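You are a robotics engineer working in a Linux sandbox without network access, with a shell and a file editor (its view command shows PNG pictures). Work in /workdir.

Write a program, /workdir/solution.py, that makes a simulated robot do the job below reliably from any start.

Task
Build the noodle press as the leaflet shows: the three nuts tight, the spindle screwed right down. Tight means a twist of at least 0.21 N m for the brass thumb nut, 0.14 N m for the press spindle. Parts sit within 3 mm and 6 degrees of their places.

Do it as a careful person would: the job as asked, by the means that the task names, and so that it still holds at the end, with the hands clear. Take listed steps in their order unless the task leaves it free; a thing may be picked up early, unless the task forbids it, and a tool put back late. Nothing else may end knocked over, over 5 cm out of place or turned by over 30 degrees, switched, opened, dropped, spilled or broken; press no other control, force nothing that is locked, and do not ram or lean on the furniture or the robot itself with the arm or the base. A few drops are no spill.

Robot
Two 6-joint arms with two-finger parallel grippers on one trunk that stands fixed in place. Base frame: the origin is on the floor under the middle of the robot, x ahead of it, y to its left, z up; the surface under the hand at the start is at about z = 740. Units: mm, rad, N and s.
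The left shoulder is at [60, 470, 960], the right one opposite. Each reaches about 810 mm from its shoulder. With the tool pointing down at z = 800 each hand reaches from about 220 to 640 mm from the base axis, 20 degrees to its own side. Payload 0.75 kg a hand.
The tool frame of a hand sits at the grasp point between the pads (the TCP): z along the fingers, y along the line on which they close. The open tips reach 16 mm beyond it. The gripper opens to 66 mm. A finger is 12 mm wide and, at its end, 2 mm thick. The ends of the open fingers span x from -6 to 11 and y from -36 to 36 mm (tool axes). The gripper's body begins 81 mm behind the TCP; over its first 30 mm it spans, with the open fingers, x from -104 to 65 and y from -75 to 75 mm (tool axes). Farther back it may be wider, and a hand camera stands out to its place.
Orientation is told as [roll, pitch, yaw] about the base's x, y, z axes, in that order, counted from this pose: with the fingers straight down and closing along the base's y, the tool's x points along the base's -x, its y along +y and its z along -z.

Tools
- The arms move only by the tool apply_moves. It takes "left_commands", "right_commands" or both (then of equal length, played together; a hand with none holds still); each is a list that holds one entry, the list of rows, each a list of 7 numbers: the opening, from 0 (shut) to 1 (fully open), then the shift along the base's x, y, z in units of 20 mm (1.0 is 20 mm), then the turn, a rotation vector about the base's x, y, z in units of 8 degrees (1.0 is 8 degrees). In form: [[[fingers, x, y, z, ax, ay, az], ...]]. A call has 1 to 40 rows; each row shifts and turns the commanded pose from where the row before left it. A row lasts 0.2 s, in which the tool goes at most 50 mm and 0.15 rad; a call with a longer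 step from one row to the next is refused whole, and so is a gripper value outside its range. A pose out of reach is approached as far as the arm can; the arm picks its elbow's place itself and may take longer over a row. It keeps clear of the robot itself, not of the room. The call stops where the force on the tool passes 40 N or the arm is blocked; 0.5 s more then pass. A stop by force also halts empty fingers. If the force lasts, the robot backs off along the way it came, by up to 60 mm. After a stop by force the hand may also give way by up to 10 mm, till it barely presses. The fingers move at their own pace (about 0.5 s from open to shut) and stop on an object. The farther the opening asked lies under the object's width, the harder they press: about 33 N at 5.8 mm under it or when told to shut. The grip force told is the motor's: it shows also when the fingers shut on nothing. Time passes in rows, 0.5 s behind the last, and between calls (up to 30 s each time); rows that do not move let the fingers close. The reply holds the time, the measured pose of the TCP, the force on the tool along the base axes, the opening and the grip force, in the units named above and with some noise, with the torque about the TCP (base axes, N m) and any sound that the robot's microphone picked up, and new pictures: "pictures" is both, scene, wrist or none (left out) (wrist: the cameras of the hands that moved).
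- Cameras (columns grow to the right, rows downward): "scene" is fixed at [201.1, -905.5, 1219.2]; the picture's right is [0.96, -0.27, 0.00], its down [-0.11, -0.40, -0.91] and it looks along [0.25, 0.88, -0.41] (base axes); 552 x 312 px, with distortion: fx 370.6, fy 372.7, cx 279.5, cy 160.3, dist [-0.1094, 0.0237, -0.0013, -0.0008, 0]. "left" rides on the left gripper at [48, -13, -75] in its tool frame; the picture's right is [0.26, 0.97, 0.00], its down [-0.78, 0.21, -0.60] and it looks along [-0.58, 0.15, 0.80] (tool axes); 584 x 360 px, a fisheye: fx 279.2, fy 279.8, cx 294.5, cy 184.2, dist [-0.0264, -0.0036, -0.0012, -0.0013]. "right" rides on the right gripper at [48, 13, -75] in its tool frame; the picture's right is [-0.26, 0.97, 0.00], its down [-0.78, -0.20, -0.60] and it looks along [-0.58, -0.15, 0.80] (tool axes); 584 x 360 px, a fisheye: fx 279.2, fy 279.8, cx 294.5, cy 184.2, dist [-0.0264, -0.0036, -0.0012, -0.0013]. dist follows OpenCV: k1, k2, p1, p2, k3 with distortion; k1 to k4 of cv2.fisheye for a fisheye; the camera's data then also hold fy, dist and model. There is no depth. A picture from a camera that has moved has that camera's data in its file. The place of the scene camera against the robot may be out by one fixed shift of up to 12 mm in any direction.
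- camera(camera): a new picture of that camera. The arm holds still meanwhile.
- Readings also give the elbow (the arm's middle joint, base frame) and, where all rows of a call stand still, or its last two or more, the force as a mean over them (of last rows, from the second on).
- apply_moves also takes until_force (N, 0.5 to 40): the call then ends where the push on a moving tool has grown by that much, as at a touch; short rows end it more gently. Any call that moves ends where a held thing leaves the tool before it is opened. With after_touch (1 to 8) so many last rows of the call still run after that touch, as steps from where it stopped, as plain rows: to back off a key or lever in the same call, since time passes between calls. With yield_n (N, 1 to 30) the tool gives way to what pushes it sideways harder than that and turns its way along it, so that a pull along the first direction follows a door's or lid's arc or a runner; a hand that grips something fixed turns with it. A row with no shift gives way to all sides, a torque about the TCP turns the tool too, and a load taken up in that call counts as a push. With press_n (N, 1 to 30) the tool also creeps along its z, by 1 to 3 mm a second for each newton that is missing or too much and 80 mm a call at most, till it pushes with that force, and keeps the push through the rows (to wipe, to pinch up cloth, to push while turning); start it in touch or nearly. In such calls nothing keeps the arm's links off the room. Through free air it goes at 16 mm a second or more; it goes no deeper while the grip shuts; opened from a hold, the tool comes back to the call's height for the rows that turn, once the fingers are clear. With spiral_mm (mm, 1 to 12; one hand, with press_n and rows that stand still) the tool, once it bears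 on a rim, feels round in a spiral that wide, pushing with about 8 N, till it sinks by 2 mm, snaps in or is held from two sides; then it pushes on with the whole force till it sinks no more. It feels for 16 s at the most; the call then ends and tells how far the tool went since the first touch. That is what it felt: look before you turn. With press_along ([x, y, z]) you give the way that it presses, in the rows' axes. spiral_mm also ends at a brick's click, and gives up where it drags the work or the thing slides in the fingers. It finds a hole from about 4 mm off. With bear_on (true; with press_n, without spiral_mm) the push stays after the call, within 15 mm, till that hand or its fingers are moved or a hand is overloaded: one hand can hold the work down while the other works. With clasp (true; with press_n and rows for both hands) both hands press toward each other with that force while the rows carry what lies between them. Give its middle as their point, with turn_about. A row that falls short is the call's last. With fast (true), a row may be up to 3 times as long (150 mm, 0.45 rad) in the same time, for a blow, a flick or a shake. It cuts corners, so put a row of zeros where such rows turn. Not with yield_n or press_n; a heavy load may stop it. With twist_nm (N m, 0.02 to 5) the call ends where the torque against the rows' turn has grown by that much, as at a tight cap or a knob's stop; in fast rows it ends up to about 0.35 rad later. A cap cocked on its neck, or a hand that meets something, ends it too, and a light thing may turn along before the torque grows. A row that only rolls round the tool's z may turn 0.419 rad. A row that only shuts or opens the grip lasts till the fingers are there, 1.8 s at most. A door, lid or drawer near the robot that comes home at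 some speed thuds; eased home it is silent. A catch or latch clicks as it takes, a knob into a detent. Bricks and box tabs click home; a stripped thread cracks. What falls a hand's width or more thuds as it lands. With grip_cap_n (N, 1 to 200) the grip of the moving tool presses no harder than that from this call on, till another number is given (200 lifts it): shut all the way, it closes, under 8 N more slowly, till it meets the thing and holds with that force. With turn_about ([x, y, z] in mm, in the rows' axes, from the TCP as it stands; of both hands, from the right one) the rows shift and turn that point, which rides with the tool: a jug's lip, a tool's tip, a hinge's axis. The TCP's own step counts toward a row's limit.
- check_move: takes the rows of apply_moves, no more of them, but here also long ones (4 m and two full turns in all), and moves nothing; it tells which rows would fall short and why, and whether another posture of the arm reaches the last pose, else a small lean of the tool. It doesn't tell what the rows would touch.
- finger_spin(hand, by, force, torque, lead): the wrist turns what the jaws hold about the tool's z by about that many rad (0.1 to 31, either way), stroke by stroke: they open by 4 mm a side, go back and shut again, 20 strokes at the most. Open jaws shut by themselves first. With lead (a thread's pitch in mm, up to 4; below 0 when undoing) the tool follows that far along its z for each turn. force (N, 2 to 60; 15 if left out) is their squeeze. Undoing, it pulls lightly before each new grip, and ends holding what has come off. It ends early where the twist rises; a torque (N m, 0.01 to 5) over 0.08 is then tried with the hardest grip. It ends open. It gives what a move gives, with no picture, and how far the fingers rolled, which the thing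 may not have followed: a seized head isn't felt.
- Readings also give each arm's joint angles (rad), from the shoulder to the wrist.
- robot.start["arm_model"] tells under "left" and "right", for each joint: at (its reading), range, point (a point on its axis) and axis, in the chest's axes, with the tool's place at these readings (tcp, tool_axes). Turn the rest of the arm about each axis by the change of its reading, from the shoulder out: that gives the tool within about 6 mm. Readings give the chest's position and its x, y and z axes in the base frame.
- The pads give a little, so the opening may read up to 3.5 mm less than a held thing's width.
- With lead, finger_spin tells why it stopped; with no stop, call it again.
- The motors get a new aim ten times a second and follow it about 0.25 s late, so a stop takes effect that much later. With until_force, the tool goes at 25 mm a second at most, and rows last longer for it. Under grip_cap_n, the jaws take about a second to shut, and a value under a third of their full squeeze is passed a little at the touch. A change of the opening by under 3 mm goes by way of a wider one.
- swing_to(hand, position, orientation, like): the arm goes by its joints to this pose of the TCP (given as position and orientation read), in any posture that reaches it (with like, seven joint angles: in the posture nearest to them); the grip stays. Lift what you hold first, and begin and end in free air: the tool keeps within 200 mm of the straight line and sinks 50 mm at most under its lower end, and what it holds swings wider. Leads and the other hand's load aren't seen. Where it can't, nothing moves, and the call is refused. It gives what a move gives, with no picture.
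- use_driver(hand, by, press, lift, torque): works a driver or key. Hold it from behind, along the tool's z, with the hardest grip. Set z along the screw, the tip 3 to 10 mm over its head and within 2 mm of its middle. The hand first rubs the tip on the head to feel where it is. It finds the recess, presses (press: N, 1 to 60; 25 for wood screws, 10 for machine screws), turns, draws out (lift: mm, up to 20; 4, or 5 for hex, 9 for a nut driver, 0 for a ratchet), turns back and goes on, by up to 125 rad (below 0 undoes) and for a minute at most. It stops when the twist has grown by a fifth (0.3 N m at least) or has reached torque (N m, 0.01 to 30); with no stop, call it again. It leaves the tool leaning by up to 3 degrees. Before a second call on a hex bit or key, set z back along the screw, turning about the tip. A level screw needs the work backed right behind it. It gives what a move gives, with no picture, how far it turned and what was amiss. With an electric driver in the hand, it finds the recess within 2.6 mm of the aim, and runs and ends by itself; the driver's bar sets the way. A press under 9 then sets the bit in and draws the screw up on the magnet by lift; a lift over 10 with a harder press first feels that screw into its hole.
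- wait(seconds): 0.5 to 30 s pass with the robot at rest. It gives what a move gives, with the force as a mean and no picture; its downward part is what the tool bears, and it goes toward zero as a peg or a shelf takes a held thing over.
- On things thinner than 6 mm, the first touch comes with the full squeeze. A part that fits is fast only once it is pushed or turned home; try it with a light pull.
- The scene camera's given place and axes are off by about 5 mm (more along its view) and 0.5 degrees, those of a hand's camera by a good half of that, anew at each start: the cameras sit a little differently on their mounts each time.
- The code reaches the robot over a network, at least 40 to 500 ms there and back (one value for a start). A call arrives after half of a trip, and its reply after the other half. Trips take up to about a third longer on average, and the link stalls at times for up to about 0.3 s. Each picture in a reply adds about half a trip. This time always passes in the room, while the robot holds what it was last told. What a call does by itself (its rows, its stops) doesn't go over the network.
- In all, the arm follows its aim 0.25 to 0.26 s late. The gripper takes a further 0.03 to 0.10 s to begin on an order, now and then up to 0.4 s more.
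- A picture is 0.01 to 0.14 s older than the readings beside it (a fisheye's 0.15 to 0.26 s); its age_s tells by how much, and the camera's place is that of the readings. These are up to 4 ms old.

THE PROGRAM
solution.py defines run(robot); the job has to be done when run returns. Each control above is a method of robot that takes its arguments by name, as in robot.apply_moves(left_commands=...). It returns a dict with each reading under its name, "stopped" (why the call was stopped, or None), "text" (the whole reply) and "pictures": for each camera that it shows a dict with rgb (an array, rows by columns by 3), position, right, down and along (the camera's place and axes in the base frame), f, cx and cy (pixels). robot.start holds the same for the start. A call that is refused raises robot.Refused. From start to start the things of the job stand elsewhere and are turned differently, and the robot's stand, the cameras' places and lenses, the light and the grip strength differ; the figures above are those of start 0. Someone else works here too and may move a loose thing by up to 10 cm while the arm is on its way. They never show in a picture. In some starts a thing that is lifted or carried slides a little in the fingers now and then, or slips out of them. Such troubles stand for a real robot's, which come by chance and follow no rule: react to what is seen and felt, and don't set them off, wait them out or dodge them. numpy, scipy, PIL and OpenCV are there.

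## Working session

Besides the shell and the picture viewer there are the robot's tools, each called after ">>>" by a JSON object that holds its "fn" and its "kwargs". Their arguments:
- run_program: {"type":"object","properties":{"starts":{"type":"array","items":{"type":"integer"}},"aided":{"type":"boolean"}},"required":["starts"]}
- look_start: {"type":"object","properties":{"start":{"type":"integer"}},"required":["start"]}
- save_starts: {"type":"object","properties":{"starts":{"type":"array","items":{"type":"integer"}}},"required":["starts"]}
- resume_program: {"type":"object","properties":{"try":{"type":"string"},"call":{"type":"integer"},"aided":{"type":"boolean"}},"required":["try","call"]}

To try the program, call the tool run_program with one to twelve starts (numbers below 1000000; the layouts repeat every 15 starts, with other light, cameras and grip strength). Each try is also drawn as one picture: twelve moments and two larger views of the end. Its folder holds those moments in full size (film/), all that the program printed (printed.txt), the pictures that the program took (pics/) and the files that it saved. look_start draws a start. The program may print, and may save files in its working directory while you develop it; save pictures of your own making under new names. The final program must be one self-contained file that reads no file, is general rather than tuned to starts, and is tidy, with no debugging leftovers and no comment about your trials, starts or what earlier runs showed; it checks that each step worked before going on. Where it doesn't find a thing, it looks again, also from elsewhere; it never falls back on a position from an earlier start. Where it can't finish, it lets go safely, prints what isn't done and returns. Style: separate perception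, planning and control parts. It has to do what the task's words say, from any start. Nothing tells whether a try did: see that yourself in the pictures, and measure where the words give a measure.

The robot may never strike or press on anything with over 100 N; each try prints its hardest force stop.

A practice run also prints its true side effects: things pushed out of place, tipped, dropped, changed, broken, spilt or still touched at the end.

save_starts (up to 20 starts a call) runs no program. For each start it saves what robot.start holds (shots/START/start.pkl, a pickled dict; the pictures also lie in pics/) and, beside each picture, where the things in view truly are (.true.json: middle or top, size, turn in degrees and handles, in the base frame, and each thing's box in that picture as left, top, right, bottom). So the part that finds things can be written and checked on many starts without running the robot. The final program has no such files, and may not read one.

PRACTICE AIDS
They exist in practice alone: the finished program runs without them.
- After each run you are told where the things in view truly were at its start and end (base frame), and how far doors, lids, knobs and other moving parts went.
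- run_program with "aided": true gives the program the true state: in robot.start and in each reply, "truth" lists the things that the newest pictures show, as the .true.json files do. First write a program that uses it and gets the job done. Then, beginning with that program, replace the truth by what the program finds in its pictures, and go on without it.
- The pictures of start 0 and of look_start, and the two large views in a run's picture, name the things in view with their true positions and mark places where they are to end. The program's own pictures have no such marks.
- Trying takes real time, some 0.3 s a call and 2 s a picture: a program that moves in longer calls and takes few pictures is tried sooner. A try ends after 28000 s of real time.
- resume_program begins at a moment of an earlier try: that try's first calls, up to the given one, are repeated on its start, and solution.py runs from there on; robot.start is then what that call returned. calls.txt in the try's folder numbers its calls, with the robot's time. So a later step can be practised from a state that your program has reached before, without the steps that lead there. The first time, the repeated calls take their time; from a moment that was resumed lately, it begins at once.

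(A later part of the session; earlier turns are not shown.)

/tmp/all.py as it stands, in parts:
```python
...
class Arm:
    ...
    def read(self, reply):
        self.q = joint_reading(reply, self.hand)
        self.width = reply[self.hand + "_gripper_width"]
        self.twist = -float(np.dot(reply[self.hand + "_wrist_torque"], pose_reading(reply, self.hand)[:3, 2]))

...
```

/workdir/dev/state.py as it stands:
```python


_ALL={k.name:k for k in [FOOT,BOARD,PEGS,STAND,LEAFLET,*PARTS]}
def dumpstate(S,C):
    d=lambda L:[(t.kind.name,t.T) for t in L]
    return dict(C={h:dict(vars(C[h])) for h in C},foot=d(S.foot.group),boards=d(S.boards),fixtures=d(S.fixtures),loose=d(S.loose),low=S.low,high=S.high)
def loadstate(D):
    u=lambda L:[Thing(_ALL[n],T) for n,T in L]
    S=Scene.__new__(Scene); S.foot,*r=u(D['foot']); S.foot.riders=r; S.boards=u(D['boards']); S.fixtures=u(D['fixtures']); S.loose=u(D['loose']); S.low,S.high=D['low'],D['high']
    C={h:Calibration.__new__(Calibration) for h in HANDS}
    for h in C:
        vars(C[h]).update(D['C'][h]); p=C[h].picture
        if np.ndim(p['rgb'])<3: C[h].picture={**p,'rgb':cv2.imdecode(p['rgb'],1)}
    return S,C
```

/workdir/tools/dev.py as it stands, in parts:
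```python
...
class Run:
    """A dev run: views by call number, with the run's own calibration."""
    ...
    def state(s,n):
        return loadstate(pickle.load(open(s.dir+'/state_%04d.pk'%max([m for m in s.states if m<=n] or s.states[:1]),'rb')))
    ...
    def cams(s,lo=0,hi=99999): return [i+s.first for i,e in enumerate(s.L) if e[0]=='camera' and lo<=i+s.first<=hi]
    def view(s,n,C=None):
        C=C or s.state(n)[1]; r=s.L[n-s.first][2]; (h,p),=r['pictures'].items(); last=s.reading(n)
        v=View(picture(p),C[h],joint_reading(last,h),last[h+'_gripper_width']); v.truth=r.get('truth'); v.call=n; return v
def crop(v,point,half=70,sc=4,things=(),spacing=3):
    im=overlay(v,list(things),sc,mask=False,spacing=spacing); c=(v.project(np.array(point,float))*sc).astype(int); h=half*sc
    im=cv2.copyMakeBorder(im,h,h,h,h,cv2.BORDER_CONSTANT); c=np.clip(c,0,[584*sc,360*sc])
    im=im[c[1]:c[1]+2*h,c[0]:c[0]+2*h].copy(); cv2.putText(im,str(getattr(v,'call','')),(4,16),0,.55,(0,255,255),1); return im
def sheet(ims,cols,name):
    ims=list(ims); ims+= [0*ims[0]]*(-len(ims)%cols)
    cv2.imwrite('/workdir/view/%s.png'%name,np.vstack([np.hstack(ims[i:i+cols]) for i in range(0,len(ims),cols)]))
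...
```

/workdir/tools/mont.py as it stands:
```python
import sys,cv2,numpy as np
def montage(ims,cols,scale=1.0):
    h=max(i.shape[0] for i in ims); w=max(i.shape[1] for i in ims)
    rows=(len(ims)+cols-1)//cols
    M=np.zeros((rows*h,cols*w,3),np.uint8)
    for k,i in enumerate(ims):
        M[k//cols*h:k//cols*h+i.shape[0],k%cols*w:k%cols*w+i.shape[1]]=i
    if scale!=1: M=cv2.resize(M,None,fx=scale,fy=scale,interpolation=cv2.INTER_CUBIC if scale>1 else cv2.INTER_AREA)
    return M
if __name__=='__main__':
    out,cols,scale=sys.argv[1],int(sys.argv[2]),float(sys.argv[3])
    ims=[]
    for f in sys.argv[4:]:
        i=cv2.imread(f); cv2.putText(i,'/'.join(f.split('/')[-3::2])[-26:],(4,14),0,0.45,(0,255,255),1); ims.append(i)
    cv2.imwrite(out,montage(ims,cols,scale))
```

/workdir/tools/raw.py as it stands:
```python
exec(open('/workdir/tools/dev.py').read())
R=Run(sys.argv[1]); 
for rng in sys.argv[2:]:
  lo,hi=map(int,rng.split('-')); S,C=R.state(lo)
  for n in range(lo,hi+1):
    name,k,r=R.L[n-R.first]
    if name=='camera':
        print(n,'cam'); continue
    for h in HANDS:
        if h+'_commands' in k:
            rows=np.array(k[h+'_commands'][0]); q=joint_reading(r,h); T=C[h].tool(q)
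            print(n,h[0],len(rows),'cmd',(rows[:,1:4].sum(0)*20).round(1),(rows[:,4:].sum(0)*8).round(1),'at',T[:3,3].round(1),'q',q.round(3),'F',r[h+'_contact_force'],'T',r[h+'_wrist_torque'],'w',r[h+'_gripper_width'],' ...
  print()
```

```bash
cd /workdir; python tools/tr.py 019_start60 863-895 | cut -c1-140; python tools/raw.py 019_start60 868-890 | cut -c1-170
```

```text
863 1986s track 0.71 foot (364.9,13.2,815.5) t0.1 err(5.9,6.2,1.5) t0
863 1986s seated 0.59 nut (295.2,0.8,891.8) t0.6 err(5.2,5.8,0.8) t0 gap (-0.5,0.6,-0.1)(-0.7,0,0)
863 1986s state, cpu 320
863 1986s CARRY left nut (529.3,272.1,759.9) t0.0 err(1.3,10.1,2.9) t0 lean 0>0 w28 to (389,79,884) drop 0
865 1993s track 0.53 nut (529.2,272.7,758.6) t0.0 err(1.2,10.7,1.6) t0
868 1999s close True w27.5 miss (-0.4,-0.6,1.1)(0.1,-0.1,-0.2)
869 2005s enter
870 2005s held 0.52 nut (388,79.1,914.2) t0.4 err(4,7.1,1.2) t0 slid (0.4,-0.1,0.1)(0,0.3,0)
870 2005s track 0.67 foot (364.5,12.5,815.3) t0.6 err(5.5,5.5,1.3) t0
870 2005s seat gap (-0.5,-0.6,-22.1)(0.1,-0.6,0) miss (-0.3,0.6,0.3)(0,0,-0.1) w27.5
874 2013s held 0.60 nut (387.8,76.5,897.8) t2.9 err(3.8,7.5,1.8) t3 slid (0.6,0,-0.3)(-0.3,3,0)
874 2013s track 0.68 foot (364.7,12.4,815.3) t0.5 err(5.7,5.4,1.3) t0
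874 2013s seat gap (-0.1,1.5,-5.6)(-2.6,-0.3,0) miss (0.4,-0.3,7.8)(-0.3,-0.2,0.1) w27.4
874 2013s wiggle, miss (0.1,-0.7,4.5)(2.7,0.4,0.2)
876 2021s held 0.53 nut (380.7,69,893.9) t0.5 err(4.7,7,1.9) t0 slid (-0.1,0,-0.1)(-0.3,0.5,0)
876 2021s track 0.66 foot (364.7,12.6,815.4) t0.5 err(5.7,5.6,1.4) t0
876 2021s seat gap (7,9.7,-1.7)(0.1,0.1,0) miss (-7,-7.4,5.3)(-0.6,0,-0.6) w27.4
876 2021s wiggle, miss (-7,-8,4.5)(0,-0.1,-0.6)
878 2028s held 0.53 nut (380.3,69.4,894.4) t1.2 err(4.3,7.4,1.4) t2 slid (-0.3,0,0.1)(0.2,-0.3,0)
878 2028s track 0.66 foot (364.5,12.8,815.8) t0.5 err(5.5,5.8,1.8) t0
878 2028s seat gap (7,9.7,-1.8)(1.3,0.2,0) miss (-7.4,-7.3,5.5)(-0.8,-0.2,-0.6) w27.4
880 2032s held 0.55 nut (387.3,77.8,910.5) t0.4 err(4.3,6.8,1.5) t0 slid (0.1,0,-0.1)(-0.2,0.2,0)
880 2032s track 0.65 foot (364.6,12.7,815.4) t0.5 err(5.6,5.7,1.4) t0
880 2032s seat gap (0.2,0.9,-18.3)(0,-0.2,0) miss (-0.4,0.8,-2.7)(0.3,0.3,0.1) w27.4
884 2040s held 0.59 nut (387.4,76.2,897.7) t0.9 err(4.4,7.2,0.7) t1 slid (0,0,0.1)(0.1,0.1,0)
884 2040s track 0.68 foot (364.6,12.5,815.2) t0.5 err(5.6,5.5,1.2) t0
884 2040s seat gap (-0.1,2.5,-5.7)(0.8,0.3,0) miss (-0.1,-0.7,8.4)(-0.8,-0.5,0.1) w27.4
884 2040s wiggle, miss (0,-0.8,4.5)(-0.7,-0.3,0.1)
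886 2047s held 0.59 nut (387.1,73.7,897.9) t0.7 err(4.1,7.7,0.9) t1 slid (0.2,-0.1,-0.1)(0.2,1,0)
886 2047s track 0.66 foot (364.8,12.9,815.4) t0.5 err(5.8,5.9,1.4) t0
886 2047s seat gap (0.4,5.3,-5.6)(0.1,0.2,0) miss (-0.6,-3.5,9.3)(-0.8,-0.7,-0.1) w27.4
886 2047s wiggle, miss (-0.8,-4,4.5)(0.1,-0.2,-0.1)
888 2055s held 0.65 nut (387.9,74.6,898.2) t1.2 err(3.9,7.6,1.2) t1 slid (0.3,0,-0.2)(-0.3,1.1,0)
888 2055s track 0.68 foot (364.7,12.6,815.5) t0.5 err(5.7,5.6,1.5) t0
888 2055s seat gap (-0.4,4.1,-5.9)(-0.1,0.7,0) miss (0.1,-2.8,9.1)(-0.9,-0.6,-0.3) w27.4
890 2059s held 0.58 nut (387,77.6,912.8) t1.5 err(4,7.6,1.8) t1 slid (-0.1,0,0.1)(-0.1,0,0)
890 2059s track 0.65 foot (364.6,12.6,815.5) t0.5 err(5.6,5.6,1.5) t0
890 2059s seat gap (0.5,0.9,-20.5)(-1.1,0,0) miss (-0.7,-0.1,-0.4)(0.1,0.1,-0.4) w27.4
893 2065s held 0.62 nut (389.3,75.3,898.2) t0.6 err(4.3,7.3,1.2) t1 slid (0,-0.1,0)(0.3,0.3,0)
893 2065s track 0.67 foot (364.8,12.3,815.6) t0.5 err(5.8,5.3,1.6) t0
893 2065s seat gap (-1.6,3.1,-5.8)(0.6,0.2,0) miss (1.2,-0.5,8.3)(-0.6,-0.4,0.3) w27.4
893 2065s wiggle, miss (1.5,-1.2,4.5)(-0.5,-0.1,0.3)
895 2072s held 0.64 nut (389.5,75.1,898.2) t1.2 err(4.5,7.1,1.2) t1 slid (0,0,0)(0,0.3,0)
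895 2072s track 0.68 foot (364.6,12.7,815.6) t0.5 err(5.6,5.7,1.6) t0
895 2072s seat gap (-2.1,3.8,-5.8)(0.8,0.7,0) miss (1.8,-1.7,9.3)(-1,-0.8,0.3) w27.4
895 2072s wiggle, miss (2,-2.1,4.5)(-0.7,-0.7,0.3)
868 l 1 cmd [0. 0. 0.] [0. 0. 0.] at [531.7 271.2 769.5] q [0.42 0.79 1.34 0.02 0.98 0.05] F [-2.1, 0.9, 2.0] T [-0.02, 0.03, 0.0] w 27.5 
869 l 24 cmd [-151.2 -195.4  162.4] [  1.1  -2.5 -56.1] at [389.1  77.1 925. ] q [ 0.89  0.59  1.15  0.03  1.37 -0.45] F [0.7, -0.2, -0.1] T [-0.05, -0.01, 0.03] w 27.5 
870 cam
871 l 10 cmd [-0.7 -2.1 -8.9] [-0.1 -0.6  0.2] at [388.1  74.6 916.2] q [ 0.9   0.59  1.17  0.02  1.34 -0.44] F [-0.1, -0.1, 0.0] T [-0.01, -0.02, -0.01] w 27.5 
872 l 8 cmd [ 0.1  0.6 -0.1] [0.1 0.  0.1] at [388.   75.4 914.5] q [ 0.9   0.59  1.18  0.02  1.33 -0.44] F [1.4, -1.0, -0.4] T [0.05, 0.02, -0.01] w 27.5 
873 l 8 cmd [ -1.    1.3 -22. ] [0.6 0.5 0.1] at [388.7  74.9 908.3] q [ 0.9   0.6   1.19  0.02  1.31 -0.43] F [-1.4, -0.9, 12.1] T [0.25, 0.11, 0.02] w 27.4 
874 cam
875 l 30 cmd [ 0.5  0.6 -2.2] [-2.9 -0.5  0. ] at [381.6  68.2 904.6] q [ 0.9   0.57  1.26  0.05  1.22 -0.45] F [-0.8, -2.1, 10.1] T [0.18, 0.08, 0.0] w 27.4 
876 cam
877 l 29 cmd [ 0.7 -0.2  3.9] [-1.  -0.2  0. ] at [381.2  68.9 904.8] q [ 0.9   0.56  1.28  0.06  1.2  -0.46] F [-0.4, -3.7, 8.0] T [0.2, 0.11, 0.06] w 27.4 
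878 cam
879 l 13 cmd [ 0.3 -0.5 28.5] [-0.4 -0.3 -0.1] at [388.2  77.  921.1] q [ 0.88  0.55  1.23  0.05  1.27 -0.46] F [0.1, -0.7, -1.9] T [-0.08, -0.03, 0.01] w 27.4 
880 cam
881 l 10 cmd [ 0.2 -0.9 -6.1] [-0.  -0.2 -0.1] at [388.6  76.7 916. ] q [ 0.88  0.55  1.25  0.05  1.26 -0.46] F [-0.6, 1.2, -1.4] T [-0.05, -0.02, 0.02] w 27.4 
882 l 8 cmd [-0.3 -0.4 -0.1] [-0.1  0.1 -0.1] at [388.1  76.2 915.3] q [ 0.88  0.55  1.25  0.05  1.25 -0.46] F [2.0, -2.9, -1.5] T [0.08, -0.01, -0.02] w 27.4 
883 l 8 cmd [ -1.1   1.4 -22.4] [0.6 0.5 0. ] at [388.1  75.6 908.8] q [ 0.88  0.55  1.28  0.05  1.21 -0.46] F [-0.2, 0.5, 11.8] T [0.29, 0.09, 0.0] w 27.4 
884 cam
885 l 30 cmd [-0.2  0.1 -2. ] [ 0.  -0.1  0. ] at [387.5  72.9 908.5] q [ 0.89  0.55  1.27  0.05  1.21 -0.45] F [0.4, -0.4, 12.3] T [0.27, 0.07, 0.04] w 27.4 
886 cam
887 l 30 cmd [0.3 0.5 0.2] [-0.8 -0.5  0. ] at [388.4  74.1 908.5] q [ 0.88  0.54  1.3   0.06  1.18 -0.47] F [0.3, -0.7, 11.6] T [0.22, 0.13, 0.01] w 27.4 
888 cam
889 l 13 cmd [ 1.  -1.4 32.4] [-0.7 -0.6 -0.1] at [387.6  76.8 923.5] q [ 0.88  0.53  1.26  0.06  1.25 -0.47] F [-0.2, 0.7, -1.5] T [-0.05, 0.0, 0.0] w 27.4 
890 cam
```

```bash
cd /workdir; python tools/tr.py 019_start61 273-335 | cut -c1-150; python tools/tr.py 019_start74 590-627 | cut -c1-150
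```

```text
273 630s track 0.70 holder (492.8,355.5,756.3) t0.0 err(-1.5,5.6,2.3) t0
273 630s track 0.68 short (546.5,285.2,775) t0.0 err(-1.5,6.2,3) t0
273 630s track 0.64 nut (463.3,260.5,759.9) t0.0 err(-0.7,5.5,2.9) t0
273 630s track 0.54 nut (477.6,195.7,759.5) t0.0 err(-1.4,5.7,2.5) t0
273 630s state, cpu 70
273 630s CARRY left holder (492.8,355.5,756.3) t0.0 err(-1.5,5.6,2.3) t0 lean 0>0 w10 to (381,-27,811) drop 0
275 640s track 0.72 holder (493.1,355.9,754.9) t0.0 err(-1.1,6,0.9) t0
280 649s close True w10.9 miss (-0.1,-0.8,2.6)(0.1,-0.1,0.1)
282 659s enter
283 659s held 0.73 holder (377.8,-27,900.2) t1.8 err(-2.4,3.4,1.2) t2 slid (0.5,-0.5,-1.9)(0.9,0,0)
283 659s track 0.63 foot (381.1,-27.4,813.5) t0.1 err(-1.9,3.6,-0.5) t0
283 659s seat gap (3.3,-0.4,-84.4)(-1.8,0,-0.8) miss (-0.6,0.1,-8.7)(0.9,-0.1,0.2) w10.9
289 671s held 0.74 holder (380.4,-27.9,889.4) t0.2 err(-1.8,3.5,0.4) t0 slid (-0.1,0,0.2)(0.4,0,0.1)
289 671s track 0.68 foot (381.2,-27.6,813.9) t0.1 err(-1.8,3.4,-0.1) t0
289 671s seat gap (0.8,0.3,-73.2)(0.2,0.2,0) miss (1.6,0.5,5)(-0.5,-0.3,0.4) w10.9
289 671s wiggle, miss (1.3,0.8,4.5)(-0.2,-0.2,0.1)
291 678s held 0.74 holder (382.7,-26,875) t2.4 err(-2.4,3.5,1) t3 slid (0,0,0.8)(0,-2.3,0.3)
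291 678s track 0.70 foot (383.2,-25.6,813.9) t0.1 err(-1.8,3.4,-0.1) t0
291 678s seat gap (0.6,0.4,-58.8)(0.1,-2.5,0) miss (3.5,2.4,-7.2)(0.4,0.1,0.8) w10.9
291 678s wiggle, miss (2.5,0.7,-7.7)(-0.2,2.4,0.2)
293 685s held 0.76 holder (384.7,-24,877.9) t11.9 err(-2.2,3.6,1.9) t12 slid (-1.1,-0.1,1.6)(-0.3,-11.9,-0.2)
293 685s track 0.70 foot (383.9,-24.1,813.8) t0.1 err(-2.1,3.9,-0.2) t0
293 685s seat gap (0,0.1,-61.9)(3.3,-11.5,0.2) miss (3.9,2.2,-3.3)(0.5,0.2,1) w11.1
294 687s stopped: stopped in row 7 (left hand): the held thing left the tool ['0.02'] {}
294 687s !! SETBACK the left arm was stopped in row 7 (left hand): the held thing left the tool
294 687s RECOVER [380.5 -27.2 813.2]
305 714s track 0.47 foot (385.3,-22.8,814.6) t0.1 err(-0.7,4.2,0.6) t0
305 714s track 0.61 short (275.5,86,763.4) t0.0 err(-0.5,3,1.4) t0
305 714s track 0.60 short (287,155.8,773.9) t0.0 err(-1,2.8,1.9) t0
305 714s track 0.55 cup (381.5,-188,775.7) t0.0 err(0.5,3,0.7) t0
305 714s track 0.71 piston (361.9,177.6,782) t0.0 err(-2.1,3.6,1) t0
305 714s track 0.62 nut (421.8,166.9,758.4) t0.0 err(-1.2,4.9,1.4) t0
305 714s hint 0.67 holder (386.1,-23.7,876.5) t10.5 err(-0.8,3.8,1.5) t13 gap (-0.2,-0.2,59.5)(-2.9,10.1,-0.2)
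305 714s state, cpu 78
305 714s CARRY right holder (386.1,-23.7,876.5) t10.5 err(-0.8,3.8,1.5) t13 lean 5>12 w10 to (386,-24,813) drop 0
308 734s track 0.76 holder (387.8,-25.3,876.3) t12.8 err(0.9,2.3,1.3) t13
313 743s close True w10.9 miss (-1,-0.6,1.1)(-0.1,0.1,-0.1)
314 746s stopped: stopped in row 11 (right hand): the held thing left the tool ['06'] {}
314 746s !! SETBACK the right arm was stopped in row 11 (right hand): the held thing left the tool
314 746s RECOVER [386.1 -23.7 876.5]
325 771s track 0.50 foot (385.1,-30.9,814.5) t0.3 err(1.1,2.1,0.5) t0
325 771s track 0.49 short (276.2,84.3,763) t0.0 err(0.2,1.3,1) t0
325 771s track 0.72 cup (383.4,-190.1,775.1) t0.0 err(2.4,0.9,0.1) t0
325 771s track 0.52 spindle (480,-170.3,781.9) t0.0 err(3,2.7,-0.1) t0
325 771s hint 0.74 holder (385.9,-30.9,876.8) t12.5 err(1.5,2.3,1.8) t13 gap (-0.2,0.1,59.9)(-3.1,12.1,-0.4)
325 771s state, cpu 82
325 771s CARRY right holder (385.9,-30.9,876.8) t12.5 err(1.5,2.3,1.8) t13 lean 13>0 w10 to (385,-31,813) drop 0
327 782s track 0.76 holder (385.1,-32.1,876.5) t13.5 err(0.7,1.1,1.5) t13
334 796s close True w10.7 miss (0.5,1.1,7.2)(0.4,-0.1,-0.2)
335 799s stopped: stopped in row 9 (right hand): the held thing left the tool ['0.00'] {}
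335 799s !! SETBACK the right arm was stopped in row 9 (right hand): the held thing left the tool
335 799s RECOVER [385.9 -30.9 876.8]
592 1517s held 0.66 bridge (366.1,-83.5,900.2) t0.4 err(3.9,-1.4,0.2) t0 slid (1.5,0.1,2.5)(-0.3,0.5,0.1)
592 1517s track 0.61 foot (365.3,-85.4,814.7) t0.2 err(4.3,-2.4,0.7) t0
592 1517s seat gap (-0.7,-1.8,-22.2)(-0.5,-0.1,-0.2) miss (-0.6,1.4,12.1)(1,0,0.3) w30.2
592 1517s wiggle, miss (-0.6,1,4.5)(0.5,0.1,0.3)
594 1524s held 0.68 bridge (369,-85.6,897) t7.6 err(4,-2.8,3) t8 slid (-0.6,0.2,0.1)(0.5,-7.3,3.4)
594 1524s track 0.61 foot (365.3,-85.7,814.7) t0.1 err(4.3,-2.7,0.7) t0
594 1524s seat gap (-3.2,-1.5,-19.2)(-7.4,-2.2,3.4) miss (1.7,-0.3,6.9)(0.6,-0.6,-0.1) w30.2
594 1524s wiggle, miss (2.8,-3,4.5)(7.4,2.2,-3.3)
596 1532s held 0.65 bridge (373.8,-84.9,892.8) t6.7 err(3,-2.3,1.8) t6 slid (2.1,-1.4,3.2)(5.6,-4.1,7.1)
596 1532s track 0.64 foot (364.8,-85.4,814.3) t0.2 err(3.8,-2.4,0.3) t0
596 1532s seat gap (-9.8,-1.6,-15.3)(-6.2,2.8,8.6) miss (5.2,1.3,6.5)(1,-1.1,-0.2) w29.4
598 1536s held 0.63 bridge (371.6,-87.5,902.9) t13.1 err(3.6,-2.8,4.9) t13 slid (-2.8,0,2.7)(-1,-9.4,-3)
598 1536s track 0.63 foot (364.8,-85.4,814.6) t0.1 err(3.8,-2.4,0.6) t0
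598 1536s seat gap (-6.5,-0.6,-25.3)(-13,-2.2,5.6) miss (3.9,-1.9,-7.9)(-0.6,0.1,-0.2) w29.6
599 1538s stopped: stopped in row 4 (right hand): the held thing left the tool ['04'] {}
599 1538s !! SETBACK the right arm was stopped in row 4 (right hand): the held thing left the tool
599 1538s RECOVER [364.6 -85.2 814.2]
609 1562s track 0.48 foot (364.2,-85.1,814.4) t0.3 err(3.2,-2.1,0.4) t0
609 1562s track 0.62 nut (446.7,71.5,757.6) t0.0 err(2.7,-0.5,0.6) t0
609 1562s hint 0.74 bridge (367.5,-87.7,895.1) t11.8 err(2.8,-2.8,5.1) t12 gap (2.7,-0.2,17.3)(11.2,3.6,-2.2)
609 1562s state, cpu 142
609 1562s CARRY right bridge (367.5,-87.7,895.1) t11.8 err(2.8,-2.8,5.1) t12 lean 11>12 w30 to (364,-85,866) drop 0
611 1575s track 0.68 bridge (366.7,-88.6,894.3) t11.9 err(2,-3.6,4.3) t12
616 1586s close True w30.2 miss (0,-0.1,2.4)(0,-0.2,0.1)
617 1588s stopped: stopped in row 9 (right hand): the held thing left the tool ['0.02'] {}
617 1588s !! SETBACK the right arm was stopped in row 9 (right hand): the held thing left the tool
617 1588s RECOVER [367.5 -87.7 895.1]
627 1607s track 0.49 foot (364.3,-85.3,814.8) t0.5 err(3.3,-2.3,0.8) t0
627 1607s track 0.61 nut (446.9,71,758) t0.0 err(2.9,-1,1) t0
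627 1607s hint 0.72 bridge (364.3,-85,878.8) t0.2 err(2.2,-1.9,0.8) t0 gap (0.2,0.4,0.8)(0.2,-0.1,0.2)
627 1607s state, cpu 149
627 1607s CARRY left nut (488.7,111.4,759.8) t0.0 err(2.7,0.4,2.8) t0 lean 12>12 w28 to (296,-68,883) drop 0
```

```bash
cd /workdir; cat > /tmp/a.py <<'E'
exec(open('/workdir/tools/dev.py').read())
ims=[]
for run,lo,hi in (('019_start61',305,314),('019_start69',264,274),('019_start74',609,617),('019_start65',873,883)):
    R=Run(run); S,C=R.state(lo)
    c=R.cams(lo-9,hi)
    for n in (c[1],c[-1]):
        v=R.view(n,C); p=S.foot.T[:3,3]+[0,0,130]
        ims.append(crop(v,p,110,2))
    print(run,c,[t for t in v.truth if 'holder' in t['name'] or 'bridge' in t['name']])
sheet(ims,4,'stuck')
E
OPENBLAS_NUM_THREADS=1 python /tmp/a.py
```

```text
019_start61 [299, 301, 303, 305, 308] [{'name': 'red cup holder', 'centre': [397.0, -42.0, 875.0], 'size': [148.0, 130.0, 8.0], 'yaw': -145.0, 'tilt': 13, 'foot_top_z': [851.0, 898.0]}, {'name': 'blue bridge', 'centre': [525.0, -385.0, 762.0], 'size': [148.0, 130.0, 24.0], 'yaw': -28.0, 'tilt': 0, 'foot_top_z': [750.0, 774.0]}]
019_start69 [258, 260, 262, 264, 266] [{'name': 'red cup holder', 'centre': [343.0, -77.0, 871.0], 'size': [148.0, 130.0, 8.0], 'yaw': 107.0, 'tilt': 15, 'foot_top_z': [841.0, 900.0]}, {'name': 'blue bridge', 'centre': [611.0, -460.0, 762.0], 'size': [148.0, 130.0, 24.0], 'yaw': -137.0, 'tilt': 0, 'foot_top_z': [750.0, 774.0]}]
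019_start74 [603, 605, 607, 609, 611] [{'name': 'red cup holder', 'centre': [345.0, -79.0, 817.0], 'size': [148.0, 130.0, 8.0], 'yaw': 76.0, 'tilt': 0, 'foot_top_z': [813.0, 821.0]}, {'name': 'blue bridge', 'centre': [369.0, -102.0, 890.0], 'size': [148.0, 130.0, 24.0], 'yaw': -166.0, 'tilt': 12, 'foot_top_z': [865.0, 916.0]}]
019_start65 [864, 866, 867, 869, 870, 872, 873, 876, 878] [{'name': 'red cup holder', 'centre': [357.0, -131.0, 817.0], 'size': [148.0, 130.0, 8.0], 'yaw': -87.0, 'tilt': 0, 'foot_top_z': [813.0, 821.0]}, {'name': 'blue bridge', 'centre': [335.0, -153.0, 891.0], 'size': [148.0, 130.0, 24.0], 'yaw': 147.0, 'tilt': 12, 'foot_top_z': [864.0, 917.0]}]
```

View /workdir/view/stuck.png

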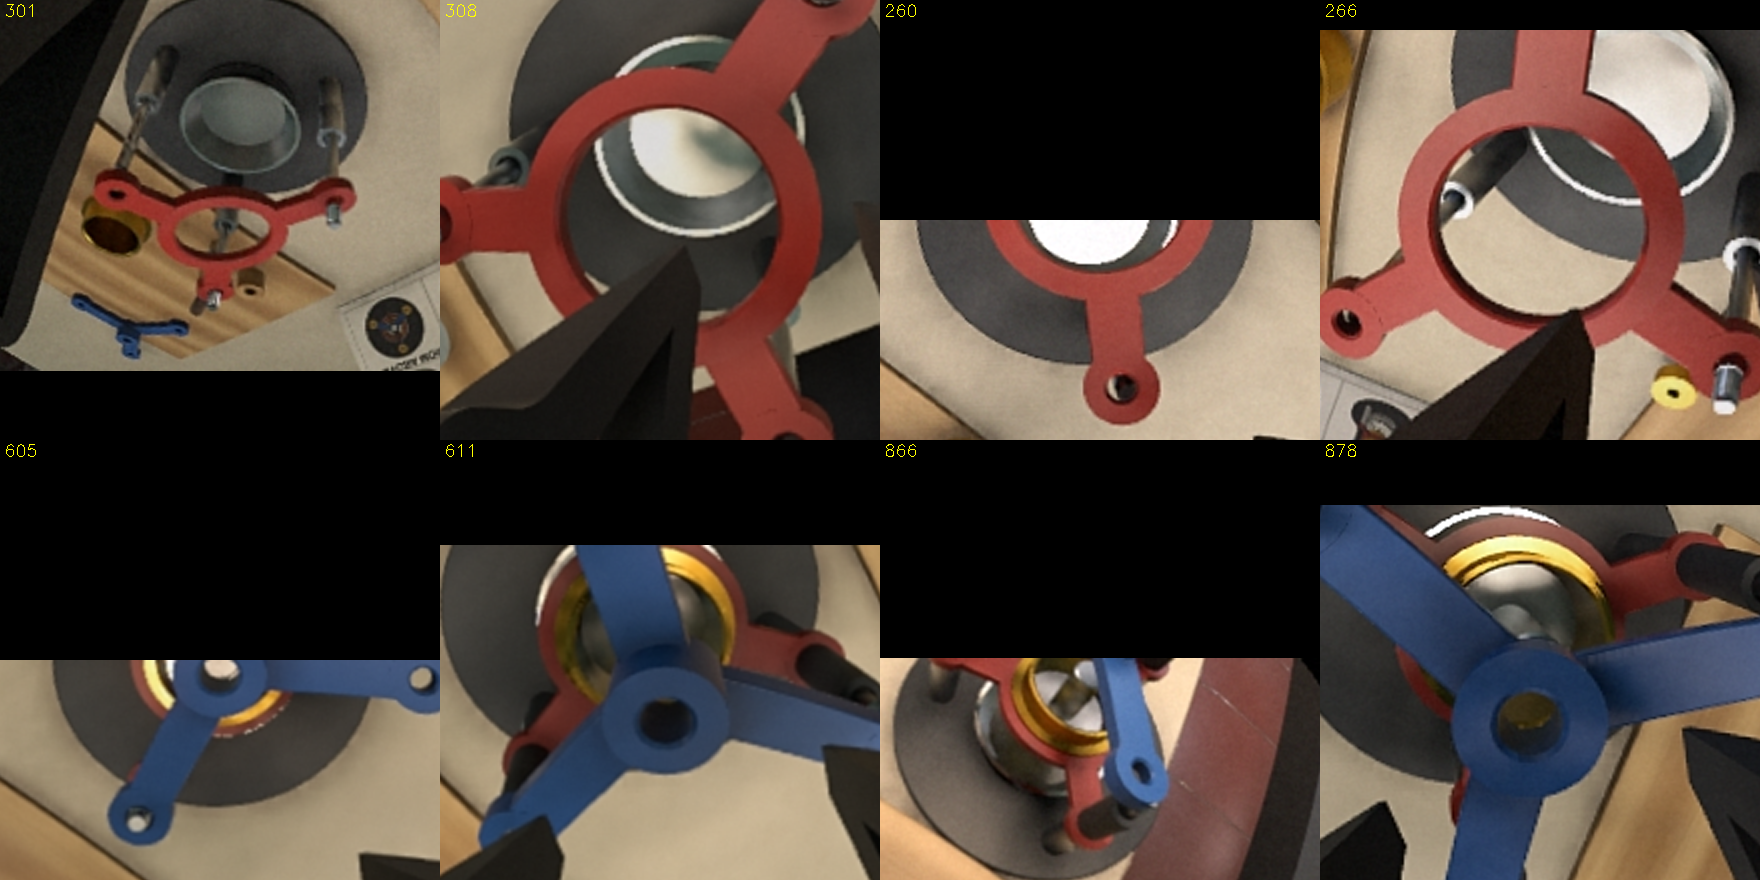

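```bash
cd /workdir; cat > /tmp/a.py <<'E'
import sys,re,glob
name=sys.argv[1]; free=float(sys.argv[2])
for d in sorted(glob.glob('/workdir/runs/019*')):
    L=[l.rstrip() for l in open(d+'/trace.txt')]
    idx=[i for i,l in enumerate(L) if re.search('CARRY|SCREW|DRAG|RECOVER|END',l)]
    for a,b in zip(idx,idx[1:]):
        if 'CARRY' in L[a] and name in L[a]:
            out=[]
            for l in L[a:b]:
                m=re.search(r'seat gap \(([^)]*)\)\(([^)]*)\) miss \(([^)]*)\)',l)
                if m:
                    g=eval(m[1]); r=eval(m[2]); mi=eval(m[3]); h=-g[2]-free
                    out.append('^' if h>9 else '%.0f/%.1f/%.0f°/m%.0f'%(h,(g[0]**2+g[1]**2)**.5,(r[0]**2+r[1]**2)**.5,mi[2]))
            if out: print(d[-2:],L[a].split()[0],' '.join(out[:8]))
E
python /tmp/a.py holder 76.4; echo; python /tmp/a.py bridge 23.4; echo;  python /tmp/a.py piston 47; echo; python /tmp/a.py dish 2
```

```text
60 644 ^ -1/1.0/1°/m7 1/5.0/1°/m10 1/4.0/1°/m10 ^ 1/3.8/1°/m9 1/6.0/1°/m10 1/6.7/1°/m10
61 184 ^ ^ ^ -1/1.4/1°/m7 -14/0.4/6°/m-4 -10/0.4/2°/m-0 5/0.6/6°/m-7 ^
61 273 8/3.3/2°/m-9 -3/0.9/0°/m5 -18/0.7/3°/m-7 -15/0.1/12°/m-3
62 124 6/2.1/1°/m-10 -1/1.8/1°/m6 0/5.3/2°/m9 1/4.3/1°/m9 ^
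62 163 7/2.4/1°/m-9 -2/0.6/0°/m6 1/7.9/1°/m9 -2/0.7/0°/m7 ^ -1/1.9/0°/m8 -3/1.7/3°/m8 -9/0.5/4°/m3
63 145 ^ -0/3.6/2°/m7 -4/1.1/6°/m4 -11/0.9/3°/m1
64 183 ^ 2/2.5/2°/m9 0/2.5/2°/m11 -12/0.7/1°/m-4 ^ -1/1.7/1°/m6 -10/0.7/1°/m-1 -8/1.3/1°/m1
65 257 6/4.6/2°/m-9 ^ 1/1.7/0°/m8 -14/0.4/11°/m4 -16/0.2/12°/m6 -15/0.1/13°/m-15
65 313 ^ ^ -7/0.8/0°/m2 -8/0.6/1°/m2 -9/0.5/2°/m1 ^ -8/0.9/0°/m1 -9/0.9/0°/m0
65 392 ^ -5/0.9/0°/m3
68 134 ^ -4/0.6/1°/m3
69 170 ^ -2/1.3/1°/m6 0/5.3/1°/m9 -1/3.4/2°/m9 ^ -2/0.1/1°/m7 0/4.7/1°/m9 1/4.5/1°/m8
70 169 ^ -3/0.2/1°/m5 1/3.9/1°/m9 -5/0.9/1°/m4 ^ 0/1.4/1°/m8 -5/0.7/1°/m4 -1/2.0/1°/m7
70 245 8/3.4/3°/m-10 -4/1.0/0°/m4 2/3.4/0°/m11 2/2.0/2°/m10 ^ -3/1.4/3°/m5 -13/1.1/1°/m-4 -7/1.2/1°/m1
70 326 6/1.8/1°/m-9 -2/0.6/0°/m6 -7/0.9/1°/m2 -1/1.6/1°/m8 ^ -3/1.1/0°/m4 -12/1.2/7°/m0
70 365 ^ -2/1.0/1°/m5 -4/0.6/0°/m5 -7/1.1/2°/m2 ^ -6/0.9/0°/m3 -10/0.7/1°/m-1 -9/0.8/1°/m0
70 444 ^ -7/0.8/0°/m2 -10/0.4/1°/m-1 -8/0.3/1°/m1 ^ -3/0.4/1°/m5 -9/0.2/1°/m0 -9/0.8/1°/m-0
70 524 ^ -4/0.8/1°/m4 -3/0.2/1°/m5 -4/0.8/1°/m6 ^ -4/0.7/1°/m4 -8/0.4/0°/m1
73 311 ^ -8/1.2/4°/m2
74 164 5/3.4/3°/m-4 ^ ^ -2/0.3/1°/m6
74 199 ^ ^ -1/1.5/1°/m7 -8/0.6/5°/m1 -12/0.4/3°/m-2 ^ ^ 0/2.3/1°/m8
74 246 ^ -5/0.3/1°/m3

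60 816 ^ -4/0.7/0°/m6
62 320 ^ -7/0.2/0°/m2 -14/0.8/1°/m-2 -13/0.7/1°/m-1 8/0.5/1°/m-7 -0/2.1/0°/m9 -10/1.0/1°/m1 -14/0.7/0°/m-3
62 398 ^ -1/2.3/1°/m9 -8/0.8/1°/m3 -12/0.5/1°/m-1 ^ -8/0.6/0°/m1 -14/0.4/1°/m-3 -15/0.4/1°/m-4
62 475 ^ -10/0.8/0°/m1 -8/0.8/1°/m4 -7/0.8/2°/m4 ^ -8/0.4/0°/m3 -11/0.7/3°/m1 -12/1.1/0°/m-1
63 365 ^ 0/3.3/1°/m11 -7/1.5/1°/m5 -11/1.4/2°/m-0 ^ -8/1.2/1°/m3 -13/1.4/2°/m-2 -13/1.3/1°/m-2
63 447 6/2.6/0°/m-10 -0/2.8/1°/m10 -2/2.5/5°/m9 -4/1.8/6°/m7 ^
65 664 ^ -6/0.7/1°/m3 -11/1.4/1°/m-0 -10/1.1/0°/m0 ^ -6/0.6/1°/m2 -14/0.7/2°/m-1 -12/1.3/4°/m-1
65 742 ^ ^ -8/0.1/1°/m1 -12/1.1/2°/m-1 -11/1.3/2°/m-1 ^ -2/0.8/1°/m8 -9/0.6/1°/m1
68 349 ^ -7/0.7/0°/m2 -14/0.6/1°/m-2 -14/0.7/0°/m-3 9/1.1/1°/m-5 -3/0.6/0°/m6 -8/0.6/2°/m3 -9/0.7/0°/m2
68 427 8/3.9/1°/m-7 -6/0.2/1°/m4 -11/0.1/1°/m0 -12/0.2/1°/m-1 ^ -6/1.0/0°/m4 -12/0.1/1°/m-0 -10/0.2/0°/m1
68 506 ^ -6/0.9/1°/m5
70 705 ^ -2/1.0/0°/m8 -4/1.0/0°/m7 -7/0.4/1°/m4 ^ -8/0.9/0°/m2 -13/0.5/1°/m-2 -12/0.2/2°/m-2
70 785 ^ -9/1.1/0°/m1 -14/0.2/1°/m-3 -14/0.4/3°/m-3 ^ -6/0.4/1°/m4 -11/0.2/1°/m-1 -11/0.4/1°/m-0
70 860 ^ -6/1.0/1°/m4
73 470 ^ -7/0.7/1°/m3
74 501 ^ ^ -8/0.6/3°/m2 -12/0.7/1°/m-1 -12/0.6/1°/m-1 ^ -5/0.7/2°/m5 -9/0.7/1°/m2
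74 577 ^ -1/1.9/1°/m12 -4/3.5/8°/m7 -8/9.9/7°/m6 2/6.5/13°/m-8

60 719 ^ ^ -1/2.7/1°/m8 -0/6.1/1°/m10 -0/5.8/1°/m10 ^ -9/0.8/0°/m1
62 223 ^ ^ -2/1.5/1°/m8 -11/0.7/1°/m-0
63 188 ^ ^ ^ -8/1.1/0°/m2
65 432 ^ ^ ^ -8/0.7/0°/m2
68 212 ^ ^ -2/1.7/1°/m8 -0/6.7/2°/m10 -2/2.1/3°/m8 ^ -4/0.1/0°/m5
70 593 ^ ^ ^ -2/0.5/0°/m8 0/5.0/1°/m11 0/3.8/1°/m11 ^ -2/0.6/0°/m8
73 371 ^ ^ -8/1.0/0°/m2
74 282 ^ ^ -7/0.9/0°/m3

60 120 ^ ^ -1/4.0/1°/m3 ^ -1/2.7/1°/m3 ^ -0/4.0/1°/m3 ^
60 209 ^ ^ 1/4.8/0°/m3 ^ -0/3.0/1°/m3 ^ -0/1.1/1°/m3
61 86 ^ ^ -1/1.6/0°/m1
62 40 ^ ^ -1/1.3/0°/m3
63 55 ^ ^ -0/3.8/1°/m4 ^ -1/2.2/0°/m2
64 69 ^ ^ ^ -0/1.6/1°/m3
65 68 ^ ^ -1/1.6/0°/m2
67 57 ^ ^ 1/4.8/1°/m4 ^ -2/1.8/0°/m2
68 41 ^ ^ -2/1.5/1°/m3
69 54 ^ ^ -1/2.4/0°/m3 ^ -1/1.8/0°/m3
70 70 ^ ^ -1/1.1/0°/m1
73 85 ^ ^ -2/2.6/1°/m1 ^ 1/2.6/1°/m4 ^ -1/3.2/0°/m1 ^
73 153 ^ ^ 2/4.1/1°/m6 ^ -2/0.9/1°/m3
74 68 ^ ^ -1/1.6/1°/m3
```

```bash
cd /workdir; sed -i 's/out\[:8\]/out[:int(sys.argv[3])]/; s/%.0f\/%.1f\/%.0f°\/m%.0f/%.1f\/%.1f\/%.0f°\/m%.0f/' /tmp/a.py; python /tmp/a.py nut 5.9 12; echo; python /tmp/a.py long 136.4 9 | grep -E '\^.*°.*°'; echo; python /tmp/a.py short 68.4 9| grep -E '\^.*°.*°'; cp /tmp/a.py tools/depths.py
```

```text
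60 836 ^ -0.3/1.2/0°/m8 -0.5/4.0/0°/m9 -0.5/3.3/0°/m9 ^ -6.1/0.7/0°/m2
60 863 ^ -0.3/1.5/3°/m8 -4.2/12.0/0°/m5 -4.1/12.0/1°/m6 ^ -0.2/2.5/1°/m8 -0.3/5.3/0°/m9 0.0/4.1/1°/m9 ^ -0.1/3.5/1°/m8 -0.1/4.3/1°/m9 -0.1/4.3/0°/m9
60 936 ^ -0.6/3.4/1°/m8 -0.5/4.5/1°/m8 -0.6/4.6/1°/m9 ^ -0.6/2.4/1°/m8 -0.5/4.0/1°/m9 -0.6/4.2/1°/m9 ^ -0.5/4.0/1°/m8 -0.5/3.8/1°/m9 -0.5/4.1/1°/m9
60 1008 ^ -0.6/3.3/0°/m8 -6.4/1.0/1°/m3
60 1024 ^ -0.1/3.2/1°/m8 -0.3/4.8/1°/m9 -0.3/4.2/0°/m9 ^ -0.4/1.5/1°/m8 -0.3/2.9/1°/m8 -0.3/2.8/1°/m8 ^ -0.8/4.2/1°/m8 -0.3/5.0/1°/m8 -0.6/4.5/2°/m8
60 1103 ^ -1.6/1.6/4°/m7 0.9/4.4/2°/m11 0.6/3.8/1°/m10 ^ 0.8/2.9/1°/m10 0.7/4.4/1°/m11 0.8/4.1/1°/m11 ^ -4.7/0.4/1°/m4
68 522 ^ 0.5/1.6/1°/m9 0.5/1.8/0°/m9 0.7/1.4/1°/m10 ^ 0.5/1.9/1°/m9 0.6/4.5/1°/m10 0.6/1.6/1°/m10 ^ 0.6/1.8/0°/m9 -5.3/0.4/1°/m4
68 566 ^ -0.6/0.9/0°/m8 -0.4/1.9/0°/m9 -0.5/2.3/0°/m9 ^ -0.5/2.6/0°/m8 -0.6/4.7/0°/m8 -0.5/2.9/1°/m8 8.7/2.8/1°/m-7 -1.2/1.0/0°/m7 -0.6/3.8/0°/m9 -0.5/2.5/0°/m9
68 646 ^ 1.3/2.0/3°/m9 -4.5/1.4/3°/m5
68 688 ^ -0.2/2.3/1°/m8 -2.9/0.6/1°/m6 -0.3/2.0/1°/m9 ^ -6.0/0.4/1°/m2
70 876 ^ 0.3/1.4/1°/m9 0.4/2.3/0°/m10 0.3/1.4/0°/m9 ^ -2.5/0.9/1°/m6 0.1/3.0/1°/m10 0.4/1.8/0°/m10 ^ 0.4/0.4/0°/m9 -2.1/0.9/0°/m7 0.3/1.5/0°/m9
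70 946 ^ -0.8/1.1/1°/m8 -2.6/1.3/0°/m7 -6.7/0.9/0°/m2
70 968 ^ 0.0/1.8/0°/m8 -0.2/4.0/1°/m9 -0.1/3.4/0°/m9 ^ 0.5/1.4/1°/m9 0.0/4.7/0°/m9 -0.4/4.1/2°/m9 ^ -0.6/3.0/0°/m8 -0.6/3.7/1°/m8 -0.6/3.1/0°/m9
73 488 ^ -0.1/2.1/1°/m8 0.0/4.0/2°/m9 -0.1/3.6/1°/m9 ^ -0.9/0.4/0°/m7 -5.4/0.8/1°/m6
73 521 ^ -0.6/0.9/0°/m8 -1.0/3.9/1°/m8 -1.0/3.5/1°/m8 ^ -1.1/4.2/1°/m7 -6.7/0.8/0°/m2
73 552 ^ 0.9/3.5/2°/m8 -0.6/4.0/3°/m10 -4.8/2.4/3°/m6
74 627 ^ -0.8/1.4/1°/m7 -0.7/4.9/0°/m9 -0.6/4.6/1°/m9 ^ -1.2/1.4/0°/m7 -0.6/5.0/2°/m9 -0.6/3.7/1°/m9 ^ -0.7/4.0/0°/m8 -0.5/5.9/1°/m9 -0.6/5.2/1°/m9
74 707 ^ -0.8/0.8/0°/m7 0.1/4.7/1°/m9 0.1/4.7/1°/m9 ^ 0.0/3.7/1°/m8 0.1/4.6/1°/m9 0.2/3.6/1°/m9 ^ 0.0/3.9/1°/m8 0.1/5.2/1°/m9 0.1/5.0/1°/m9
74 785 ^ 1.4/2.6/4°/m10 0.8/3.3/1°/m11 1.1/3.8/3°/m10 ^ -3.5/0.5/3°/m6
74 830 ^ ^ -3.1/1.3/1°/m6
74 850 ^ -6.3/1.2/1°/m3

60 594 ^ -0.9/3.1/3°/m10 -6.8/10.8/7°/m2 -16.9/19.5/9°/m-1 5.2/19.0/7°/m-6 ^ ^ -7.4/2.1/1°/m3
61 110 ^ 0.2/2.6/2°/m11 0.2/4.4/1°/m12 0.2/4.7/3°/m11 ^ -4.4/1.3/2°/m6
64 139 ^ -7.8/10.4/8°/m4 -8.7/4.3/3°/m-1
65 133 4.9/2.0/0°/m-10 0.6/6.8/1°/m12 0.1/5.9/0°/m11 0.7/4.8/2°/m11 ^ 0.4/4.5/2°/m10 0.3/7.0/1°/m11 0.7/7.3/2°/m11 8.3/3.6/1°/m-8
67 154 ^ 1.7/5.2/1°/m12 0.8/6.2/1°/m13 1.5/3.7/1°/m12 ^ 1.6/4.3/1°/m12 1.7/5.7/2°/m13 0.8/7.2/0°/m13 ^
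73 225 ^ ^ -2.8/3.8/2°/m8 -2.2/8.2/3°/m9 -2.7/4.9/1°/m8 ^ -2.6/0.9/1°/m8 -2.4/4.5/0°/m9 -2.5/2.3/1°/m9
74 102 ^ 1.4/2.0/3°/m12 1.3/3.7/3°/m13 -0.1/3.3/5°/m12 ^ ^ -8.1/0.6/2°/m3

60 771 ^ 0.8/2.4/3°/m11 0.8/4.6/0°/m13 1.0/4.0/2°/m12 ^ -5.0/0.5/2°/m6
62 288 ^ -0.7/0.8/4°/m10 1.2/3.9/2°/m12 2.0/4.7/1°/m13 ^ -8.6/1.2/7°/m2
63 251 ^ -1.3/1.3/1°/m9 0.4/4.7/3°/m12 -0.2/3.7/1°/m11 ^ -2.5/0.2/1°/m8 -0.4/3.1/1°/m10 -2.8/1.2/2°/m8
63 299 ^ 0.6/4.1/1°/m12 0.7/4.0/1°/m12 0.7/5.5/1°/m12 ^ 0.5/4.2/1°/m12 0.8/5.7/1°/m12 0.8/5.5/1°/m12 ^
65 472 ^ -0.1/2.1/0°/m10 0.5/5.6/0°/m12 1.4/7.0/1°/m11 ^ 1.3/4.5/2°/m11 1.5/6.0/1°/m12 1.4/5.1/1°/m12 ^
65 543 ^ 0.4/1.7/2°/m10 0.4/5.6/2°/m11 0.3/5.7/1°/m11 ^ -1.0/1.6/1°/m9 0.0/4.0/1°/m11 0.0/4.4/1°/m11 ^
74 319 ^ 1.1/3.4/1°/m12 -0.2/5.3/2°/m12 0.5/4.4/0°/m12 ^ -1.4/0.7/2°/m9 0.8/3.3/0°/m12 1.0/3.9/1°/m12 ^
74 402 ^ -1.2/1.4/1°/m10 -0.2/5.4/0°/m12 0.0/4.6/0°/m12 ^ -4.0/0.9/1°/m8
74 470 ^ -1.3/1.0/1°/m11 0.1/5.2/0°/m12 -1.0/1.2/3°/m11 ^ -8.2/0.2/1°/m4
```

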